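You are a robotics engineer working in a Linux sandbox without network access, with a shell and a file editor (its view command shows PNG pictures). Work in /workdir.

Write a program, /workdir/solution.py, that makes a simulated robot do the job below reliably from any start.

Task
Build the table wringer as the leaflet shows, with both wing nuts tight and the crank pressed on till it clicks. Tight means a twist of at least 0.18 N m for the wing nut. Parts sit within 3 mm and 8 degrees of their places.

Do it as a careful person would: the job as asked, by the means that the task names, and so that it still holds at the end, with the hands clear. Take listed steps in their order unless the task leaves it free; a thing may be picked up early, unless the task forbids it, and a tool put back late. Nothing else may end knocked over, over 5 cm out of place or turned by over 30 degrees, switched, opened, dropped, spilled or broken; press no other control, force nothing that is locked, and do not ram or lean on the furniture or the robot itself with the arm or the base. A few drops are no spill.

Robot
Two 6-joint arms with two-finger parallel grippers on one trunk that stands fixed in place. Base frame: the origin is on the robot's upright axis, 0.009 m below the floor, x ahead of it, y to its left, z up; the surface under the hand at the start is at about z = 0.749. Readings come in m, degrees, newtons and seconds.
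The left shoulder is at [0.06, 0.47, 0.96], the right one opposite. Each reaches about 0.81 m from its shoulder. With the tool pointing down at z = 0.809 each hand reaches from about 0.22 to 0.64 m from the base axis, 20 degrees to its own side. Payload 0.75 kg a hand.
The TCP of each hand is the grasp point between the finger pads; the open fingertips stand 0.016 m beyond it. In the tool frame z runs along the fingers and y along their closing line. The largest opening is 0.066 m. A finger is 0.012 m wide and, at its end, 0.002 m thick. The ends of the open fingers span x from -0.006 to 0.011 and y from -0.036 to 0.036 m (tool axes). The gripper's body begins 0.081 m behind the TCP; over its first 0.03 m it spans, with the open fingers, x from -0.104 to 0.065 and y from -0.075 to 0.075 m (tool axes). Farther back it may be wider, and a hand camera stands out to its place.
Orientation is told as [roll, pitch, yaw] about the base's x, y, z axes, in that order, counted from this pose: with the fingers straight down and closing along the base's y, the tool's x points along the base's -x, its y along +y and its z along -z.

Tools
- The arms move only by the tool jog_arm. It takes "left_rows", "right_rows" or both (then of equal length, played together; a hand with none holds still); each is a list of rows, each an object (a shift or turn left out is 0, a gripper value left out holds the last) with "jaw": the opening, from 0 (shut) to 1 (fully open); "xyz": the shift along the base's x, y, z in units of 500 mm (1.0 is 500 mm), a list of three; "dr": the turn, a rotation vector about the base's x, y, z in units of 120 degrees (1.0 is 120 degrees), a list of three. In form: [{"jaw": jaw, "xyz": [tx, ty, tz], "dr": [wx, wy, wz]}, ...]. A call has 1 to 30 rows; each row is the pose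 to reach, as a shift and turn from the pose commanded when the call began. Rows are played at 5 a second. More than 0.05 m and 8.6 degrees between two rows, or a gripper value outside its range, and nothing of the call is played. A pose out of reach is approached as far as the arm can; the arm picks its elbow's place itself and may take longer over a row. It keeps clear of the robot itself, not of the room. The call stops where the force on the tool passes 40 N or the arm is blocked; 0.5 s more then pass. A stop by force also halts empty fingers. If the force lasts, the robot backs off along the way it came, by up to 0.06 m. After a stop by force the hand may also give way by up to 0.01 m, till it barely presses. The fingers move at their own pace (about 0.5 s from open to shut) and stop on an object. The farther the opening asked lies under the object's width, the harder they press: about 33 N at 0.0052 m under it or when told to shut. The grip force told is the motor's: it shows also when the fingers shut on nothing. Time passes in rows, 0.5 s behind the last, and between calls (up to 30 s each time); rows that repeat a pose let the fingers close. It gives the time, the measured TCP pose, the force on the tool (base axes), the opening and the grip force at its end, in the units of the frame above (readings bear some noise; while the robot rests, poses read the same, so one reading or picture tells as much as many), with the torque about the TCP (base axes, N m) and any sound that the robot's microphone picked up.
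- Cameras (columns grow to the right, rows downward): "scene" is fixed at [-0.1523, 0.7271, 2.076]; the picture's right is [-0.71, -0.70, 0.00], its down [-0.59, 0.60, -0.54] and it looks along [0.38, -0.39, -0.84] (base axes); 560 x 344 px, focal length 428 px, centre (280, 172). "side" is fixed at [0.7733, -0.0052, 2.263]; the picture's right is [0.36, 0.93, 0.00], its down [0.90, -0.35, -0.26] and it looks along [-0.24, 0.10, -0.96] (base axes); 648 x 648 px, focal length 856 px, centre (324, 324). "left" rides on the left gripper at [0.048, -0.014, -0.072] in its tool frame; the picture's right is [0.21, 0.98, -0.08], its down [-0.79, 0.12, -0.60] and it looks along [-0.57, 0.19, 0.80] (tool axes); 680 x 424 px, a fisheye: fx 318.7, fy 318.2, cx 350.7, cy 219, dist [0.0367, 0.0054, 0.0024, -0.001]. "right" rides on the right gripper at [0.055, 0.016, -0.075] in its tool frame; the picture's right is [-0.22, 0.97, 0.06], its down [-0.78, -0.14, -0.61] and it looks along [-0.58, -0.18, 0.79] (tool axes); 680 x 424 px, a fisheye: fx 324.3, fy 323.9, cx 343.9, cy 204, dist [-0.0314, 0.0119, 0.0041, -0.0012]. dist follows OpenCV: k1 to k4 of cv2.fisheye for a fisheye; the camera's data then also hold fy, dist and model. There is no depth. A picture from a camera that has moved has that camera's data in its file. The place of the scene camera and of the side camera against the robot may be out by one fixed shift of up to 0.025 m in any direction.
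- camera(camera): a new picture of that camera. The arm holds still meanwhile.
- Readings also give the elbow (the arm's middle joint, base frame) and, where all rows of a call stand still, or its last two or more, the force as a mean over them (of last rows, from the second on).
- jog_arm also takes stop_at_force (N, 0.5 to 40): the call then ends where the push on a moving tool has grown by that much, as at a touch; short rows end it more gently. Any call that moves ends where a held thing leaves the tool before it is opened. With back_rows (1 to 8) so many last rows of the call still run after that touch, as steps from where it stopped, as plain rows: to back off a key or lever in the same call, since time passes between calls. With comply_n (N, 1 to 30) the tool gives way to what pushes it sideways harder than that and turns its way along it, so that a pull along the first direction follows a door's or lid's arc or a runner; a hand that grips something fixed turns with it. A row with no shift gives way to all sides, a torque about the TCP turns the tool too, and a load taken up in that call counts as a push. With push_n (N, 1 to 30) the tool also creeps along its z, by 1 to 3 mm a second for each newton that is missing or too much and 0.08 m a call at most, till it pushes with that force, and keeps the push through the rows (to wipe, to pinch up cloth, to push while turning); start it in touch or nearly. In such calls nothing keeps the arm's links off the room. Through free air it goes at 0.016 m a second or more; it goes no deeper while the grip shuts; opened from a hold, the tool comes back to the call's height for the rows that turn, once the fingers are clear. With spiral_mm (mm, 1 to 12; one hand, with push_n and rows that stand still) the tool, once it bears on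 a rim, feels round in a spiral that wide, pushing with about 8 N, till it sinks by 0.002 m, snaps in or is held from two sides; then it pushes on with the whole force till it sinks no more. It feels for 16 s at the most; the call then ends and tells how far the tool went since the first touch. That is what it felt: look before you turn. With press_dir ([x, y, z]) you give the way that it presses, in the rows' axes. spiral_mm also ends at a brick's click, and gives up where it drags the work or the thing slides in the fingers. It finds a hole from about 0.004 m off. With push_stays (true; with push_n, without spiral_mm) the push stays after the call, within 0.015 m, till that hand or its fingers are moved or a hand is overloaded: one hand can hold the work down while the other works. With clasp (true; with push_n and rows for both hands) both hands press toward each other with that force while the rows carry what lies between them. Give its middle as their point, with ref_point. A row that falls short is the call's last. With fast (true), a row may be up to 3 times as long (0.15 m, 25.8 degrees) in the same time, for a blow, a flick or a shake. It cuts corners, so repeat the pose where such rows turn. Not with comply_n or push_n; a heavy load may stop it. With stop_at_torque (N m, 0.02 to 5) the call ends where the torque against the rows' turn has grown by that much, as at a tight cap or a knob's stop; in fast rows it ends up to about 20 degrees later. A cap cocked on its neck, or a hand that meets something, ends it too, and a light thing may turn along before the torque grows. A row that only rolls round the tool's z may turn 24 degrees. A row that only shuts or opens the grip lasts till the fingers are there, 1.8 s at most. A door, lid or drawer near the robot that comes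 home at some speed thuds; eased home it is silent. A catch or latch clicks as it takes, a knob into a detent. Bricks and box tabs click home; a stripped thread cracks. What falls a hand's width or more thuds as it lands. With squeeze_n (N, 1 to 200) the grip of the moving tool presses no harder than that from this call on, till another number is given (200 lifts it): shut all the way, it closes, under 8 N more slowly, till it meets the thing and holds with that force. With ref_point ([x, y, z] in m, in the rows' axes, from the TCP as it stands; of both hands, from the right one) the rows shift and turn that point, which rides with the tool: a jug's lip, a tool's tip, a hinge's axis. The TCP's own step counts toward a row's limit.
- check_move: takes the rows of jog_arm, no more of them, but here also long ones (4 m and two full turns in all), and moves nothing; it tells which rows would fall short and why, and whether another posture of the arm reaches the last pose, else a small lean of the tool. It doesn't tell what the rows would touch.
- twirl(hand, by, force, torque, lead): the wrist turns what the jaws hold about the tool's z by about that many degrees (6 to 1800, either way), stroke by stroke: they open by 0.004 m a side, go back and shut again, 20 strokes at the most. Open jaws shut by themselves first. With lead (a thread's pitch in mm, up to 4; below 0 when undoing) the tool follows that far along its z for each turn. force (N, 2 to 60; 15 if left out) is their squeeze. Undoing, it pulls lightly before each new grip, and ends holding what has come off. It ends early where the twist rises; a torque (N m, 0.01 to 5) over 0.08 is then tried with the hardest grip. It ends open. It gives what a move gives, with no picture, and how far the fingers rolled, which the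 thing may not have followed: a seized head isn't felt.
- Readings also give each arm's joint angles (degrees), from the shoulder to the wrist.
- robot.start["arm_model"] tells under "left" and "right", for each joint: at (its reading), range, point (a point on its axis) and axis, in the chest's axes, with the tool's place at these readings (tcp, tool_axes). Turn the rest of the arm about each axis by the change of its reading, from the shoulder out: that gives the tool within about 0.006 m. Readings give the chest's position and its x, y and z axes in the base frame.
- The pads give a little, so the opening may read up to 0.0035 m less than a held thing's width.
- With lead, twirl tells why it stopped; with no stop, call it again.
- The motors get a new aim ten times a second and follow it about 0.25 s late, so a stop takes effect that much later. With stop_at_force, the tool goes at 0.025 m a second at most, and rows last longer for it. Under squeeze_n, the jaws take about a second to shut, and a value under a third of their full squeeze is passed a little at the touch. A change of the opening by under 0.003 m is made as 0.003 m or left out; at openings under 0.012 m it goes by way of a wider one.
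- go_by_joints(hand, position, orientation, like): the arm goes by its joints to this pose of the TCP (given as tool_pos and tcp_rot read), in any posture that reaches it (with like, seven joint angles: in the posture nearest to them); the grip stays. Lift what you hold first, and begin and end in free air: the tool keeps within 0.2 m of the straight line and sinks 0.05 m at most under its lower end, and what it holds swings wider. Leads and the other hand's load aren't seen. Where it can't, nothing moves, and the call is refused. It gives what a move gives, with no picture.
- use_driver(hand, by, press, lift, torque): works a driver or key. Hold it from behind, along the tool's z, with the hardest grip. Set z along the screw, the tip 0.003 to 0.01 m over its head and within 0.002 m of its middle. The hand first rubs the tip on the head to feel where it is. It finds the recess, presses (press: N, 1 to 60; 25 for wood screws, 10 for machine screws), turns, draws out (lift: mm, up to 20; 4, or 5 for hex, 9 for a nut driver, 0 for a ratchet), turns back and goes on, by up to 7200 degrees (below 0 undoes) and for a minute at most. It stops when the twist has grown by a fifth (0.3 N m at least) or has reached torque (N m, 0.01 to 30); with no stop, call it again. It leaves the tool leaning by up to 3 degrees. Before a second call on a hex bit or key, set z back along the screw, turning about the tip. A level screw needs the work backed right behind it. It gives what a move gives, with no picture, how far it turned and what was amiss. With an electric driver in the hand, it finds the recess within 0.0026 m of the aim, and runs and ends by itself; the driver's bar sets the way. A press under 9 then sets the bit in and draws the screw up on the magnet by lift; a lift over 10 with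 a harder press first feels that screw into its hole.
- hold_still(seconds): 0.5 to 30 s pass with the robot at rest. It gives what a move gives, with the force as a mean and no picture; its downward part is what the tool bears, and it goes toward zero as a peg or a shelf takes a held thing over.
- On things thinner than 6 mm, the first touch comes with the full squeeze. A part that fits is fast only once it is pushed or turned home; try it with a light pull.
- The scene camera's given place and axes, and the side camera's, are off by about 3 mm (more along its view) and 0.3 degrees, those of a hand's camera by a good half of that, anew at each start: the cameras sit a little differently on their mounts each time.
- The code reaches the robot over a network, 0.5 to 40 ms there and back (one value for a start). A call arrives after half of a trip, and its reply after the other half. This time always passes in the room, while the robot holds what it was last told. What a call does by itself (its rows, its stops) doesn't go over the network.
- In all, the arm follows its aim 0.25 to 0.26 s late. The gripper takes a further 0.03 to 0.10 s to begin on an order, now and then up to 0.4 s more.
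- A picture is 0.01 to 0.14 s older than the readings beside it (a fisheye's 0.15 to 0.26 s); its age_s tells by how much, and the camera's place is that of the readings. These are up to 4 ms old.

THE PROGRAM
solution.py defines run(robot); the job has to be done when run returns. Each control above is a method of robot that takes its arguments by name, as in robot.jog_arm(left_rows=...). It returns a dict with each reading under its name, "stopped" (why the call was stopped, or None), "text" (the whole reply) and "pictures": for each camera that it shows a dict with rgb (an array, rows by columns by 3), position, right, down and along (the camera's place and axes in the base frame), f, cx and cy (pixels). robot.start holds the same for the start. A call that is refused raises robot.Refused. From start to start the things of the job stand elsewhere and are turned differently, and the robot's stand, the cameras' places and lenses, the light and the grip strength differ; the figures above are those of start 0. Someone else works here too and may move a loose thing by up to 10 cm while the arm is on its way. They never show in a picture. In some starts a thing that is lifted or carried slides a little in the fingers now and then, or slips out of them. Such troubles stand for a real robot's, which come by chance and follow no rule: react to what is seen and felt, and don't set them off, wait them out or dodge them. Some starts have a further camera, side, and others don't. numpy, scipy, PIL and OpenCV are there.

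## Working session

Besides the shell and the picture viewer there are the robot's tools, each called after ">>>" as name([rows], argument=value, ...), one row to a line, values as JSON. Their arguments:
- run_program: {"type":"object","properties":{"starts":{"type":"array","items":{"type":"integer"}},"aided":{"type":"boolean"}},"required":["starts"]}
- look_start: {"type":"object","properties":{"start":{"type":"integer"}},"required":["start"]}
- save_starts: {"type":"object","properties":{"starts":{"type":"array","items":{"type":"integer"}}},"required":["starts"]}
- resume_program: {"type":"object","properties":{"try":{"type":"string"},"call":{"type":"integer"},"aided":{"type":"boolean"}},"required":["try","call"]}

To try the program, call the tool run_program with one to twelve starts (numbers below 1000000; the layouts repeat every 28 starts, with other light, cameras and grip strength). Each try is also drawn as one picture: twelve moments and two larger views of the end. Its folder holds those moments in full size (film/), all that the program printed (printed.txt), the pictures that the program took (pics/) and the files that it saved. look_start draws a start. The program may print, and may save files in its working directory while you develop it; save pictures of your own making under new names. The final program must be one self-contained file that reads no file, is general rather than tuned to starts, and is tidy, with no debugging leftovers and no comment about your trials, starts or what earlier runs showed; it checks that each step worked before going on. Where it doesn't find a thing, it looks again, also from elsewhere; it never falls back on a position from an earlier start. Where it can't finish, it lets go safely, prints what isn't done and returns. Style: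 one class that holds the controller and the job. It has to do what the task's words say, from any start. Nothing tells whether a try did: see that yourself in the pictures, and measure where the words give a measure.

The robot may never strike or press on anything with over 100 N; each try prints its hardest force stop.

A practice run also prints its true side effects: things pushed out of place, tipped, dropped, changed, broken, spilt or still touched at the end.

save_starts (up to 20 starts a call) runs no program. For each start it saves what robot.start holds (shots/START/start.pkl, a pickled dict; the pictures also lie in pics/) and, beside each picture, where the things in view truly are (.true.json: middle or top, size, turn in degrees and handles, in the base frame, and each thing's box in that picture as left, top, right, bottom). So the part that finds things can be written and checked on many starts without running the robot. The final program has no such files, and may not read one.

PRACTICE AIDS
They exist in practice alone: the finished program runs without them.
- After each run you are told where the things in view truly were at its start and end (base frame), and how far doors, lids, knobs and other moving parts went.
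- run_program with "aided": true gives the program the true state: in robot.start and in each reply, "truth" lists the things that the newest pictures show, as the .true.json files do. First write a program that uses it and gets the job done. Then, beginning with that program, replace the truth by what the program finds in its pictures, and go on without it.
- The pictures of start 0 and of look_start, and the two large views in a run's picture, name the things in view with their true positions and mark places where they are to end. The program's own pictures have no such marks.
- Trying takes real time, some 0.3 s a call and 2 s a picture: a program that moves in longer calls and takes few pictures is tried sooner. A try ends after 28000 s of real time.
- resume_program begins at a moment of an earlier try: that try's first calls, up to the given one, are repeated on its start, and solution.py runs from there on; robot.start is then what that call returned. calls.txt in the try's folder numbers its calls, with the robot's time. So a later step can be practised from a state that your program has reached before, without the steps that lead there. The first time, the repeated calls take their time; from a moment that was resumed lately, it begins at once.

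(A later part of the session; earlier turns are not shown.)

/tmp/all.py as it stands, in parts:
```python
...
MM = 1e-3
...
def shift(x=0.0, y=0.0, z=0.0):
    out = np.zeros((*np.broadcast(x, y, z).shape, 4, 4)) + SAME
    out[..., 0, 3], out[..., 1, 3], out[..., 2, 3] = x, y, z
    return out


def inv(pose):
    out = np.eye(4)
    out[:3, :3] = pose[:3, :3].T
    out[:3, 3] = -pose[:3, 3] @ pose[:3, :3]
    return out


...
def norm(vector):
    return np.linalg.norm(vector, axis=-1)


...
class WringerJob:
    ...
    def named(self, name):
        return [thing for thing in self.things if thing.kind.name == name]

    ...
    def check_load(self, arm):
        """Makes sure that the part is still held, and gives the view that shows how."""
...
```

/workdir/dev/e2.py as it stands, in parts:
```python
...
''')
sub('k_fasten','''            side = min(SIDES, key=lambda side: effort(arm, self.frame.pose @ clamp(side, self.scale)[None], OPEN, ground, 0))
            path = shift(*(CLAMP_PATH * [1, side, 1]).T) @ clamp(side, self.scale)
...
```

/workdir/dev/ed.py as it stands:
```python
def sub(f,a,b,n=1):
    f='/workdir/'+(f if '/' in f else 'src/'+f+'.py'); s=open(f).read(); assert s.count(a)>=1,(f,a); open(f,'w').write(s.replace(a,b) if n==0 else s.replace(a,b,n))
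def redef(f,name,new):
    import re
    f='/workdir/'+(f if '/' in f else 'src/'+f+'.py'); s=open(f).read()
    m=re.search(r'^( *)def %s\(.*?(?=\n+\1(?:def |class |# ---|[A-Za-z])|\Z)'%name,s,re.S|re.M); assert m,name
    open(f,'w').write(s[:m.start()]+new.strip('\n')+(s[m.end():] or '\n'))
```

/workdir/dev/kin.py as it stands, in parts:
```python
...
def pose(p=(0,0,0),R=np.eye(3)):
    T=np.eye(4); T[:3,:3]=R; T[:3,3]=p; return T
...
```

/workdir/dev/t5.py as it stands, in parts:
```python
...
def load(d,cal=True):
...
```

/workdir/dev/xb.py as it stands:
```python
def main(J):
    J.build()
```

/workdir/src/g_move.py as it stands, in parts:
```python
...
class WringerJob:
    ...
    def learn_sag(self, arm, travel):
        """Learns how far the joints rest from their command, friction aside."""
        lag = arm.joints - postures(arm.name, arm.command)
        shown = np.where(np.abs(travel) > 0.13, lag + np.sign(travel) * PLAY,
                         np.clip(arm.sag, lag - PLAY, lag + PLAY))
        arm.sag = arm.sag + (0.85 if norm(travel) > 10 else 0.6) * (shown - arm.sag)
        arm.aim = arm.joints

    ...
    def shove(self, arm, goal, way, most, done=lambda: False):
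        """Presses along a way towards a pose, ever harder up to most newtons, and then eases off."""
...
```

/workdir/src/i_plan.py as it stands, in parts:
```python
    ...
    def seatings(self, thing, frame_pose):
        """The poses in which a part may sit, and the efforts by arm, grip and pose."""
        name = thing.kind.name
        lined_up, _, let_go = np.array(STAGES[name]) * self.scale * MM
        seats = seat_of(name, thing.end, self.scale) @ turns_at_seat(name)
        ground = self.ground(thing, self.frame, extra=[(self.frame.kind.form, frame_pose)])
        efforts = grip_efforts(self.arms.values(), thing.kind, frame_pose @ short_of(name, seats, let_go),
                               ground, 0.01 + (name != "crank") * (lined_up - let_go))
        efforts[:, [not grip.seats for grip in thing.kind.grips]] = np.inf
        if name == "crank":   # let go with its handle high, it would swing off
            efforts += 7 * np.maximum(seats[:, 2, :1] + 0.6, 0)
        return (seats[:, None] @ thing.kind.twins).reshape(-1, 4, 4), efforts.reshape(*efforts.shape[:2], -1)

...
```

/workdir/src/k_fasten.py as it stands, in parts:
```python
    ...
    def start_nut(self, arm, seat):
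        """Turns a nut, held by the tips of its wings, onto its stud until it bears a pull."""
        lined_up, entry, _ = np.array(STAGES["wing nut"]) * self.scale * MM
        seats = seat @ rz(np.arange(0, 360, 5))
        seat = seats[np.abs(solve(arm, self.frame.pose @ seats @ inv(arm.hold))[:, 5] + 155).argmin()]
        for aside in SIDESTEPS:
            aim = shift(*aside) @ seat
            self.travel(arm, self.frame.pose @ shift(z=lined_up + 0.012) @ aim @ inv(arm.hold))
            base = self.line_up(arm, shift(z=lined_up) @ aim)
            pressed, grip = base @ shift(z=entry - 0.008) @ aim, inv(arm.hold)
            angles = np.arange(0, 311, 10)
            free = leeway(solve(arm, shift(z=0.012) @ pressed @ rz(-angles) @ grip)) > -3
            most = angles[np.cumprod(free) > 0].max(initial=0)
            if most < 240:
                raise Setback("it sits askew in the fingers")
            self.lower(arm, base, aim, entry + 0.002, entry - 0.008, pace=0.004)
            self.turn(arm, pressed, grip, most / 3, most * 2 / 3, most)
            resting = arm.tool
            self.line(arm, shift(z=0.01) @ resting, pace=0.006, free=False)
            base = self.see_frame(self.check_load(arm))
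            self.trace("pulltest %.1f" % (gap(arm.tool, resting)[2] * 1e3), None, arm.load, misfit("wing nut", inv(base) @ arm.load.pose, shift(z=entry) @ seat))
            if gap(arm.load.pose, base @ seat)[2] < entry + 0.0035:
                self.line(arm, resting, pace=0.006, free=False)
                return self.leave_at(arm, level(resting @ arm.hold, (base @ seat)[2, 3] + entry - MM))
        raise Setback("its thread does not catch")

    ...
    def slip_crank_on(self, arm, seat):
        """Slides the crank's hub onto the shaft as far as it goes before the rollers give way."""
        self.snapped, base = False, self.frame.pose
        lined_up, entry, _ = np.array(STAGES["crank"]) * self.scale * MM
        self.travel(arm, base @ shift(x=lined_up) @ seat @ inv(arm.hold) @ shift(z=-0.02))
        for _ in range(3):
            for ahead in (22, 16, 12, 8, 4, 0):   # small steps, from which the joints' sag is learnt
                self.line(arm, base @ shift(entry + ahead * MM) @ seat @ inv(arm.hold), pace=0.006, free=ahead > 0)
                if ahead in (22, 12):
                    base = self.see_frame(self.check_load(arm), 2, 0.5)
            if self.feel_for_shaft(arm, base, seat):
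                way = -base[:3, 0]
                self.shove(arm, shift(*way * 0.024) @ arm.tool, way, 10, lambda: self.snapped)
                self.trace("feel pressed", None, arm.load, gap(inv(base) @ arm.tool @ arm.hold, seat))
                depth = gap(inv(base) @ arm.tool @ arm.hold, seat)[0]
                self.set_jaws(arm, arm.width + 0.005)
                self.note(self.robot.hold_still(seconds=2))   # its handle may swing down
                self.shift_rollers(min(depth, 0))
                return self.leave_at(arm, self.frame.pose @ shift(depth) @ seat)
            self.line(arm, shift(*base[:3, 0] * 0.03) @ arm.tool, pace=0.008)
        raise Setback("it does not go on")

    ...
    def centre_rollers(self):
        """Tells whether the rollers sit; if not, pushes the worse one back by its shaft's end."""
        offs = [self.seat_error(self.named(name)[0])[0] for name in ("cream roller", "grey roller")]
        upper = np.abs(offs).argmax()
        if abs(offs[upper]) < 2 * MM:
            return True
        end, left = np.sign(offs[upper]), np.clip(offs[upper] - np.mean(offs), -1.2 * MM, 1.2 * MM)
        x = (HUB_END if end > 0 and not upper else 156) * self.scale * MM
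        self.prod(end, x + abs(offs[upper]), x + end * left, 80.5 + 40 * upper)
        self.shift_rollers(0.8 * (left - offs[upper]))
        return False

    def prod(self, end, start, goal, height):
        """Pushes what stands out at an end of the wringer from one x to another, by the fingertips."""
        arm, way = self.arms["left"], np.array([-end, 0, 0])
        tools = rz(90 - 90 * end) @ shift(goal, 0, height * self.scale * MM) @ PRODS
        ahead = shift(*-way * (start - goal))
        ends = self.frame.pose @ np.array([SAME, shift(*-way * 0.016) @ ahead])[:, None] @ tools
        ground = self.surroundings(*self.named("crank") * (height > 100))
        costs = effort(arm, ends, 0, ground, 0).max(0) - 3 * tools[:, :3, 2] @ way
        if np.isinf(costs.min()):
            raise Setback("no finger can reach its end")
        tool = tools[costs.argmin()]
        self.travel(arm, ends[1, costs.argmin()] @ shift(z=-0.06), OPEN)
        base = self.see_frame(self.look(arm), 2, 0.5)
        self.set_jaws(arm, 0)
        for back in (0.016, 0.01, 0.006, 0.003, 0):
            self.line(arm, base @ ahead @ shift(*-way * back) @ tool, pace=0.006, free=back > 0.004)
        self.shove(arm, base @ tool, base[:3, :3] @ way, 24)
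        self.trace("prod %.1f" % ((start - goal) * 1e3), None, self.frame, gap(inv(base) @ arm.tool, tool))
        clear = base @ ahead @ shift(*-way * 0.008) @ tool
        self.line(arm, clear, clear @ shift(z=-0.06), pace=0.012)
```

```bash
cd /workdir && dev/cr 051_start0 | head -60; grep -n "load crank\|frame frame" runs/051_start0/out.txt | head -12
```

```text
 785 1167 resumed /workdir/runs/043_start0/ck_cran1_785.pkl
 785 1167 == checkpoint cran1 cpu 0
 785 1167 LEG crank right cost 15.0 at [ 590.7 -186.3 761.2] tilt 22 [ 354.3 -140.6 762.1]
 800 1191 down crank [ 0.6 -1.1 -2.4] 
 802 1193 LEG crank left cost 9.1 at [ 307.6 -119.4 760.6] tilt 39 seat
 822 1224 feel 0.5 d1.0 crank [21.7 -2. 0.5] T eng -0.2 tilt 93 cream -0.6 grey 0.7
 823 1226 feel 1.2 d0.9 crank [20. 1.4 2.2] T eng 1.1 tilt 93 cream -1.3 grey 0.7
 824 1228 feel 1.9 d0.9 crank [19.2 -0.5 0.8] T eng 1.9 tilt 93 cream -1.3 grey 0.7
 825 1230 feel 2.6 d1.2 crank [18.4 -0.2 -0.6] T eng 2.6 tilt 96 cream -2.0 grey 0.7
 826 1231 feel 0.5 d1.3 crank [17. 1.1 1.9] T eng 3.3 tilt 95 cream -2.0 grey 0.7
 827 1233 feel 0.5 d1.3 crank [14.9 1.6 0.9] T eng 6.1 tilt 96 cream -2.0 grey 0.0
 828 1235 feel 1.2 d1.4 crank [14.3 1.6 1.2] T eng 6.8 tilt 95 cream -2.0 grey 0.0
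 829 1236 feel 0.5 d1.4 crank [11.9 0.1 0.9] T eng 8.3 tilt 95 cream -2.0 grey 0.7
 830 1238 feel 0.5 d1.4 crank [10.9 1.3 1.5] T eng 10.4 tilt 96 cream -2.0 grey 0.0
 831 1240 feel 1.2 d1.5 crank [10.4 1.3 1.4] T eng 10.4 tilt 95 cream -2.0 grey 0.0
 832 1242 feel 0.5 d1.6 crank [8. 1.1 0.8] T eng 13.2 tilt 96 cream -2.0 grey 0.0
 833 1243 feel 1.2 d1.6 crank [ 7.5 1.5 1.4] T eng 13.2 tilt 95 cream -2.0 grey -0.7
 834 1244 prod F2.5 r2/7 frame [23.6 0.1 -0.1] T eng 13.9 tilt 95 cream -2.0 grey -0.7
 835 1246 prod F4.5 r5/8 frame [22.2 0.2 0.] T eng 15.3 tilt 95 cream -2.0 grey -0.7
 836 1247 prod F5.3 r5/6 frame [21.2 -0.3 -0.2] T eng 16.0 tilt 95 cream -2.0 grey -0.7
 837 1248 prod F6.6 r6/7 frame [21. -0.3 -0.1] T eng 16.0 tilt 95 cream -2.0 grey -0.7
 838 1249 prod F8.8 r10/10 frame [20.4 -0.5 -0.2] T eng 15.3 tilt 95 cream -3.4 grey -0.7
 839 1250 prod F10.5 r8/9 frame [19.8 -0.3 0.] T eng 16.0 tilt 95 cream -3.4 grey -0.7
 840 1251 prod F12.3 r11/12 frame [19.1 0.1 -0.1] T eng 16.7 tilt 95 cream -3.4 grey -2.1
 841 1253 feel pressed crank [ 2.4 1.4 1.] T eng 16.0 tilt 95 cream -4.1 grey -2.1
 853 1272 SETBACK it is not seen at its seat
 859 1280 LEG crank left cost 14.0 at [317.7 544.8 761.6] tilt 28 [186.9 755.6 762.1]
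 872 1298 down crank [-0.8 -0.6 0.6] 
 874 1300 LEG crank left cost 2.5 at [234.2 735.6 760.6] tilt 32 seat
 892 1326 feel 0.5 d1.0 crank [20.6 -0.9 0.3] T eng -2.5 tilt 92 cream -4.1 grey -2.1
 893 1328 feel 0.5 d0.9 crank [17.7 1.2 0.5] T eng -0.5 tilt 92 cream -4.1 grey -2.1
 894 1330 feel 0.5 d0.7 crank [16.5 -1.2 0.6] T eng 1.0 tilt 92 cream -4.1 grey -2.1
 895 1331 feel 1.2 d0.9 crank [16.2 -1. 0.5] T eng 1.7 tilt 92 cream -4.1 grey -2.1
 896 1333 feel 1.9 d0.9 crank [15.8 -0.4 1.3] T eng 1.7 tilt 92 cream -4.1 grey -2.1
 897 1335 feel 2.6 d1.1 crank [15.4 -0.5 -0.8] T eng 2.4 tilt 92 cream -4.1 grey -2.1
 898 1336 feel 0.5 d1.2 crank [13.6 1.6 1.2] T eng 3.1 tilt 92 cream -4.8 grey -2.1
 899 1338 feel 0.5 d1.2 crank [ 9.8 0.7 1.] T eng 8.1 tilt 93 cream -4.8 grey -2.1
 900 1340 feel 0.5 d1.2 crank [ 7.6 1.3 1.3] T eng 10.2 tilt 92 cream -4.8 grey -2.1
 901 1341 prod F2.5 r1/4 frame [22.9 -0.4 -0.2] T eng 10.9 tilt 92 cream -4.8 grey -2.1
 902 1342 prod F3.9 r2/5 frame [22.2 -0.4 0.3] T eng 11.6 tilt 92 cream -4.8 grey -2.1
 903 1343 prod F5.6 r2/3 frame [19.3 -0.3 0.1] T eng 13.7 tilt 92 cream -4.8 grey -2.1
 904 1344 prod F5.2 r2/4 frame [15.1 -0.5 0.2] T eng 18.7 tilt 92 cream -4.8 grey -2.1
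 905 1346 prod F3.4 r4/5 frame [14.8 -0.3 -0.2] T eng 18.7 tilt 92 cream -4.8 grey -2.1
 906 1347 prod F5.5 r5/5 frame [13.7 -0.2 -0.3] T eng 19.4 tilt 91 cream -4.8 grey -2.1
 907 1348 prod F7.0 r7/7 frame [12.6 -0.2 -0.3] T eng 20.1 tilt 90 cream -4.8 grey -2.1
 908 1349 prod F8.3 r10/10 frame [12.2 -0.4 -0.2] T eng 20.1 tilt 90 cream -4.8 grey -2.1
 909 1350 prod F10.4 r11/12 frame [12. -0.7 -0.1] T eng 20.8 tilt 90 cream -4.8 grey -2.1
 910 1352 feel pressed crank [-4.3 0.3 0.7] T eng 20.1 tilt 90 cream -5.5 grey -2.1
 916 1359 SEAT crank [ 0.2 0.6 0.2] [-1. -1.3 -3.1] tilt 96 yaw 10.0 z [0.753, 0.845]
 922 1370 clamp at crank [-0.2 1.2 6.5] T eng 17.6 tilt 96 cream -5.5 grey -2.1
 924 1378 TEXT heard: snap
 924 1378 clamp shut 55.5 crank [-6.9 2.8 -0.1] T eng 21.9 tilt 90 cream -7.6 grey -5.0
 931 1389 SEAT cream [-5.6 0.3 -1.1] [-7.6 1.3 1. ] tilt 90 yaw -133.0 z [0.807, 0.853]
 933 1391 SEAT cream [-8.3 0.1 0.1] [-7.6 1.3 1. ] tilt 90 yaw -133.0 z [0.807, 0.853]
 935 1392 SEAT grey [-4.6 -0.3 1.] [-5. -0.6 0.3] tilt 90 yaw -133.0 z [0.846, 0.892]
 937 1396 SEAT grey [-4.2 -1.2 0.5] [-5. -0.6 0.3] tilt 90 yaw -133.0 z [0.846, 0.892]
Traceback (most recent call last):
 File "solution.py", line 2636, in run
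 try: main(J)
 ~~~~^^^
7: 796 1181   load crank s29 w20 n46 [-1.9  0.1  1.3  1.3 -1.7 -0.2] dw -0.6
8: 798 1188   load crank s43 w20 n43 [-0.2  0.1  0.2  0.4 -0.2  0.1] dw -0.6
14: 812 1208   load crank s37 w33 n85 [-0.8 -0.2  0.3 -1.6  0.1 -0.7] dw -0.6
15: 816 1218   load crank s31 w26 n86 [-0.  -0.   0.  -0.3  0.2 -0. ] dw -0.6
16: 816 1218   frame frame s23 w24 n151 [ 1.2 -0.9  0.1 -0.1 -0.1 -0. ] 
17: 819 1220   load crank s32 w27 n84 [-0.   0.   0.1  0.3  0.3  0.2] dw -0.6
18: 819 1220   frame frame s24 w25 n168 [ 1.9 -0.7  0.4 -0.1 -0.   0.2] 
39: 847 1261   frame frame s39 w38 n280 [ 1.  -0.5  0.8 -0.  -0.3  0.1] 
41: 849 1264   frame frame s44 w40 n200 [-0.1 -1.3  0.  -0.1 -0.2 -0.4] 
43: 851 1268   frame frame s47 w45 n282 [ 0.7 -0.1 -0.4  0.   0.1  0.1] 
45: 853 1272   frame frame s40 w40 n126 [ 0.5  0.8  0.6 -0.  -0.4  0.1] 
52: 868 1290   load crank s36 w33 n126 [ 0.3  0.1 -0.3 -1.3 -2.1 -0.7] dw 0.0
```

```bash
cd /workdir/dev && python - <<'E'
from ed import *
sub('k_fasten','self.named("crank") * (height > 100)','self.named("crank") * int(height > 100)')
sub('i_plan','7 * np.maximum(seats[:, 2, :1] + 0.6, 0)','12 * np.maximum(seats[:, 2, :1] + 0.7, 0)')
sub('k_fasten','''                way = -base[:3, 0]
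                self.shove(arm, shift(*way * 0.024) @ arm.tool, way, 10, lambda: self.snapped)
''','''                self.check_load(arm)
                way, square = -base[:3, 0], base @ seat
                square[:3, 3] = arm.load.pose[:3, 3] + way * 0.024
                self.shove(arm, square @ inv(arm.hold), way, 10, lambda: self.snapped)
''')
E
./rs 3 1 051_start0/end 043_start0/cran1 043_start35/cran1 043_start15/wing1 043_start37/plac 043_start33/wing1 043_start7/buff1 043_start28/buff-1 043_start10/crea1 043_start15/crea1 | head -1
```

```text
runs/051_start0/ck_end_937.pkl
```

>>> resume_program(try="051_start0", call=937, aided=true)

```text
start 0: the program ran to its end; ended at 1451 s after 87 calls; force stops 0; side effects: none; picture: runs/052_start0/film.png
truly, at the start (base frame, m): green wringer frame middle [0.581, 0.189, 0.851], turned 168.0 degrees; white drip pan middle [0.541, 0.429, 0.758], turned 36.0 degrees; wooden bearing block middle [0.248, -0.233, 0.759], turned 80.0 degrees; wooden bearing block middle [0.466, -0.202, 0.759], turned 179.0 degrees; brass pressure block middle [0.308, -0.094, 0.772], turned -63.0 degrees; brass pressure block middle [0.36, -0.154, 0.772], turned 34.0 degrees; red rubber buffer middle [0.314, 0.35, 0.758], turned 101.0 degrees; red rubber buffer middle [0.427, -0.075, 0.758], turned 125.0 degrees; cream drive roller middle [0.346, 0.115, 0.775], turned -11.0 degrees; grey top roller middle [0.275, 0.13, 0.775], turned 178.0 degrees; green top bar middle [0.425, 0.601, 0.756], turned 13.0 degrees; wing nut middle [0.33, -0.216, 0.756], turned -71.0 degrees; wing nut middle [0.413, 0.302, 0.756], turned 124.0 degrees; green wringer crank middle [0.591, -0.187, 0.762], turned -12.0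 degrees; wooden roller rest middle [0.312, 0.128, 0.763], turned -92.0 degrees
truly, at the end (base frame, m): green wringer frame middle [0.445, 0.377, 0.851], turned 137.0 degrees; white drip pan middle [0.445, 0.378, 0.766], turned 137.0 degrees; wooden bearing block middle [0.348, 0.469, 0.818], turned -43.0 degrees; wooden bearing block middle [0.543, 0.284, 0.818], turned -43.0 degrees; brass pressure block middle [0.543, 0.284, 0.894], turned 137.0 degrees; brass pressure block middle [0.348, 0.469, 0.894], turned 137.0 degrees; red rubber buffer middle [0.347, 0.468, 0.917], turned -102.0 degrees; cream drive roller middle [0.441, 0.379, 0.83], turned -133.0 degrees; grey top roller middle [0.449, 0.374, 0.869], turned -133.0 degrees; green top bar middle [0.444, 0.378, 0.935], turned 137.0 degrees; wing nut middle [0.528, 0.269, 0.952], turned -49.0 degrees; wing nut middle [0.333, 0.454, 0.952], turned -165.0 degrees; green wringer crank middle [0.306, 0.512, 0.803], turned 46.0 degrees; wooden roller rest middle [0.308, 0.129, 0.763], turned -93.0 degrees
```

```bash
cd /workdir; dev/cr 052_start0 | tail -60
```

```text
 536 1397 resumed /workdir/runs/043_start33/ck_wing1_536.pkl
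 536 1397 == checkpoint wing1 cpu 1
 536 1397 LEG wing left cost 13.3 at [430.3 170.4 754.8] tilt 1 [402.9 190.3 755.7]
 538 1400 SETBACK it is not where it was
 547 1410 SETBACK row 1 steps farther than a row can; nothing moved
 553 1415 LEG wing left cost 2.8 at [208.3 378.7 754.8] tilt 40 odd
 554 1415 SETBACK row 1 steps farther than a row can; nothing moved
 560 1419 LEG wing left cost 2.8 at [208.3 378.7 754.8] tilt 40 odd
 561 1419 SETBACK row 1 steps farther than a row can; nothing moved
 568 1423 SETBACK row 1 steps farther than a row can; nothing moved
 575 1426 SETBACK row 1 steps farther than a row can; nothing moved
 581 1429 LEG wing left cost 2.8 at [208.3 378.7 754.8] tilt 40 odd
 582 1429 SETBACK row 1 steps farther than a row can; nothing moved
 588 1433 LEG wing left cost 2.8 at [208.3 378.7 754.8] tilt 40 odd
 589 1433 SETBACK row 1 steps farther than a row can; nothing moved
 596 1437 SETBACK row 1 steps farther than a row can; nothing moved
 603 1440 SETBACK row 1 steps farther than a row can; nothing moved
 609 1443 LEG wing left cost 2.8 at [208.3 378.7 754.8] tilt 40 odd
 610 1443 SETBACK row 1 steps farther than a row can; nothing moved
 616 1447 LEG wing left cost 2.8 at [208.3 378.7 754.8] tilt 40 odd
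 617 1447 SETBACK row 1 steps farther than a row can; nothing moved
Traceback (most recent call last):
 File "solution.py", line 2636, in run
 try: main(J)
 ~~~~^^^
 File "solution.py", line 2644, in main
 for n,e in steps: J.trace('step',None,None,(n,0,n,e)); J.persist(J.fit_part,n,e)
 ~~~~~~~~~^^^^^^^^^^^^^^^^
 File "solution.py", line 2497, in persist
 raise Setback(why)
<run_path>.Setback: row 1 steps farther than a row can; nothing moved
 623 1451 == checkpoint end cpu 13
```

```bash
cd /workdir && cat runs/043_*/moves.txt | python -c "
import sys,re,numpy as np
S=np.array([[float(x) for x in re.search(r'sag \[([^]]*)\]',l).group(1).split()] for l in sys.stdin if 'sag [' in l])
np.set_printoptions(precision=1,suppress=True);print(np.percentile(S,[0,0.1,1,50,99,99.9,100],axis=0))"; cd dev; ./rs 3 1 051_start0/end 043_start0/cran1 043_start35/cran1 043_start15/wing1 043_start37/plac 043_start33/wing1 043_start7/buff1 043_start28/buff-1 043_start10/crea1 043_start15/crea1 >/dev/null
```

```text
[[-1.  -0.6 -2.7 -2.8 -4.7 -3.2]
 [-0.5 -0.4 -2.1 -2.4 -1.4 -2. ]
 [-0.4 -0.1 -0.9 -0.8 -0.7 -0.7]
 [-0.   0.9  0.5 -0.   0.1 -0. ]
 [ 0.5  2.   1.6  0.6  1.1  1.2]
 [ 0.7  3.7  2.5  1.7  1.8  2.3]
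 [ 0.9  3.7  2.5  2.8  1.9  2.8]]
```

>>> resume_program(try="051_start0", call=937, aided=true)

```text
start 0: the program ran to its end; ended at 1531 s after 85 calls; force stops 0; side effects: none; picture: runs/053_start0/film.png
truly, at the start (base frame, m): green wringer frame middle [0.581, 0.189, 0.851], turned 168.0 degrees; white drip pan middle [0.541, 0.429, 0.758], turned 36.0 degrees; wooden bearing block middle [0.248, -0.233, 0.759], turned 80.0 degrees; wooden bearing block middle [0.466, -0.202, 0.759], turned 179.0 degrees; brass pressure block middle [0.308, -0.094, 0.772], turned -63.0 degrees; brass pressure block middle [0.36, -0.154, 0.772], turned 34.0 degrees; red rubber buffer middle [0.314, 0.35, 0.758], turned 101.0 degrees; red rubber buffer middle [0.427, -0.075, 0.758], turned 125.0 degrees; cream drive roller middle [0.346, 0.115, 0.775], turned -11.0 degrees; grey top roller middle [0.275, 0.13, 0.775], turned 178.0 degrees; green top bar middle [0.425, 0.601, 0.756], turned 13.0 degrees; wing nut middle [0.33, -0.216, 0.756], turned -71.0 degrees; wing nut middle [0.413, 0.302, 0.756], turned 124.0 degrees; green wringer crank middle [0.591, -0.187, 0.762], turned -12.0 degrees; wooden roller rest middle [0.312, 0.128, 0.763], turned -92.0 degrees
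truly, at the end (base frame, m): green wringer frame middle [0.445, 0.377, 0.851], turned 137.0 degrees; white drip pan middle [0.445, 0.378, 0.766], turned 137.0 degrees; wooden bearing block middle [0.347, 0.47, 0.818], turned -43.0 degrees; wooden bearing block middle [0.542, 0.285, 0.818], turned -43.0 degrees; brass pressure block middle [0.542, 0.285, 0.894], turned 137.0 degrees; brass pressure block middle [0.347, 0.47, 0.894], turned 137.0 degrees; red rubber buffer middle [0.346, 0.469, 0.917], turned -102.0 degrees; cream drive roller middle [0.436, 0.384, 0.83], turned -133.0 degrees; grey top roller middle [0.444, 0.379, 0.869], turned -133.0 degrees; green top bar middle [0.444, 0.378, 0.935], turned 137.0 degrees; wing nut middle [0.528, 0.269, 0.952], turned -49.0 degrees; wing nut middle [0.333, 0.454, 0.952], turned -165.0 degrees; green wringer crank middle [0.301, 0.516, 0.803], turned 46.0 degrees
```

```bash
cd /workdir; dev/cr 053_start0 | tail -60
```

```text
 937 1397 resumed /workdir/runs/051_start0/ck_end_937.pkl
 937 1397 == checkpoint cran1 cpu 0
 939 1399 SEAT crank [-7.9 -0.1 1.5] [-7.5 -3.2 0.9] tilt 90 yaw 46.0 z [0.761, 0.844]
 941 1402 SEAT crank [-8.1 -0.1 1.6] [-7.5 -3.2 0.9] tilt 90 yaw 46.0 z [0.761, 0.844]
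 943 1406 SEAT cream [-7.9 0.5 0.4] [-7.6 1.3 1. ] tilt 90 yaw -133.0 z [0.807, 0.853]
 947 1413 SEAT cream [-7.9 0.4 0.2] [-7.6 1.3 1. ] tilt 90 yaw -133.0 z [0.807, 0.853]
 949 1415 SEAT grey [-5.9 -1.4 0.5] [-5. -0.6 0.3] tilt 90 yaw -133.0 z [0.846, 0.892]
 951 1418 SEAT grey [-4.8 -1.9 1.7] [-5. -0.6 0.3] tilt 90 yaw -133.0 z [0.846, 0.892]
 960 1433 prod F2.5 r-3/3 frame [-6.8 -1.2 0.8] T eng 21.2 tilt 90 cream -7.0 grey -3.6
 961 1434 prod F4.7 r5/5 frame [-6. -1.3 0.8] T eng 21.9 tilt 90 cream -6.2 grey -3.6
 962 1435 prod F6.5 r15/16 frame [-5.6 0.7 1.4] T eng 21.2 tilt 90 cream -6.2 grey -3.6
 963 1436 prod F8.6 r15/16 frame [-5.3 1.2 0.2] T eng 21.2 tilt 90 cream -6.2 grey -3.6
 964 1437 prod F10.9 r16/16 frame [-5. 1.1 -0.2] T eng 21.2 tilt 90 cream -5.5 grey -2.1
 965 1439 prod F13.1 r20/20 frame [-4.8 1. 1.5] T eng 21.2 tilt 90 cream -5.5 grey -2.1
 966 1440 prod F15.4 r12/12 frame [-0.9 -2.6 -0.1] T eng 21.8 tilt 90 cream -1.3 grey 2.1
 967 1441 prod F12.9 r20/21 frame [ 0.1 -1.2 1.5] T eng 21.2 tilt 90 cream -0.6 grey 2.1
 968 1442 prod 6.7 frame [ 0.2 -0.9 3.2] T eng 21.2 tilt 90 cream -0.6 grey 2.1
 971 1448 SEAT cream [-0.4 0.1 1.] [-0.6 1.1 1. ] tilt 90 yaw -133.0 z [0.807, 0.853]
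 973 1451 SEAT cream [-0.3 1. 1.7] [-0.6 1.1 1. ] tilt 90 yaw -133.0 z [0.807, 0.853]
 975 1454 SEAT grey [ 2.2 -1.3 0.3] [ 2.1 -0.8 0.3] tilt 90 yaw -133.0 z [0.846, 0.893]
 977 1457 SEAT grey [ 2.4 -1.1 0.4] [ 2.1 -0.8 0.3] tilt 90 yaw -133.0 z [0.846, 0.893]
 986 1470 prod F1.9 r1/3 frame [ 1.4 -0.6 -1.2] T eng 21.9 tilt 90 cream -0.6 grey 2.1
 987 1472 prod F2.9 r3/6 frame [ 0.9 -0.8 1.3] T eng 21.9 tilt 90 cream -0.6 grey 2.1
 988 1473 prod F3.7 r4/5 frame [ 0.7 0.8 -0.3] T eng 21.2 tilt 90 cream -2.0 grey 0.7
 989 1474 prod F4.8 r4/5 frame [ 0.6 -1.3 -0.6] T eng 21.2 tilt 90 cream -2.0 grey 0.7
 990 1475 prod 1.2 frame [ 0.5 -1.3 -1.7] T eng 21.2 tilt 90 cream -2.0 grey 0.7
 993 1481 SEAT cream [-2.3 1.5 0.8] [-2. 1.1 1. ] tilt 90 yaw -133.0 z [0.807, 0.853]
 995 1484 SEAT cream [-2.1 1.2 -0.4] [-2. 1.1 1. ] tilt 90 yaw -133.0 z [0.807, 0.853]
 997 1487 SEAT grey [ 0.3 -0.9 0.5] [ 0.7 -0.7 0.3] tilt 90 yaw -133.0 z [0.846, 0.893]
 999 1491 SEAT grey [ 1. -1.1 0.4] [ 0.7 -0.7 0.3] tilt 90 yaw -133.0 z [0.846, 0.893]
1008 1507 prod F0.8 r-7/7 frame [-2.7 -0.4 4.2] T eng 21.2 tilt 90 cream -2.0 grey 0.7
1009 1508 prod F3.8 r-2/2 frame [-1.3 -3. 2.5] T eng 21.2 tilt 90 cream -2.0 grey 0.7
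1010 1509 prod F3.6 r10/11 frame [-1. 3.4 -0.8] T eng 21.9 tilt 90 cream -0.6 grey 1.4
1011 1510 prod F4.1 r8/9 frame [-0.3 -1.1 -1.3] T eng 21.9 tilt 90 cream -0.6 grey 2.1
1012 1512 prod 0.9 frame [-0.2 -1.5 1.] T eng 21.9 tilt 90 cream -0.6 grey 2.1
1015 1518 SEAT cream [-1.2 0.9 -0.1] [-0.6 1.1 1. ] tilt 90 yaw -133.0 z [0.807, 0.853]
1017 1520 SEAT cream [-1.4 1.1 -0.5] [-0.6 1.1 1. ] tilt 90 yaw -133.0 z [0.807, 0.853]
1019 1524 SEAT grey [ 0.9 -0.6 0.6] [ 2.1 -0.8 0.3] tilt 90 yaw -133.0 z [0.846, 0.893]
1021 1528 SEAT grey [ 1.8 -1.1 0.3] [ 2.1 -0.8 0.3] tilt 90 yaw -133.0 z [0.846, 0.893]
1021 1528 DONE
1022 1531 == checkpoint end cpu 11
```

```bash
cd /workdir/dev && python - <<'E'
from ed import *
sub('k_fasten','if abs(offs[upper]) < 2 * MM:','if abs(offs[upper]) < 1.8 * MM or abs(np.mean(offs)) < 0.6 * MM:')
sub('k_fasten','np.clip(offs[upper] - np.mean(offs), -1.2 * MM, 1.2 * MM)','0.9 * (offs[upper] - np.mean(offs))')
sub('g_move','arm.sag = arm.sag + (0.85 if norm(travel) > 10 else 0.6) * (shown - arm.sag)','arm.sag = np.clip(arm.sag + (0.85 if norm(travel) > 10 else 0.6) * (shown - arm.sag), -4, 4)')
E
./rs 3 1 043_start0/cran1 043_start35/cran1 043_start15/wing1 043_start37/plac 043_start33/wing1 043_start7/buff1 043_start28/buff-1 043_start10/crea1 043_start15/crea1 >/dev/null; cd ..; dev/mk dev/harness.py dev/xb.py
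```

```text
(no output)
```

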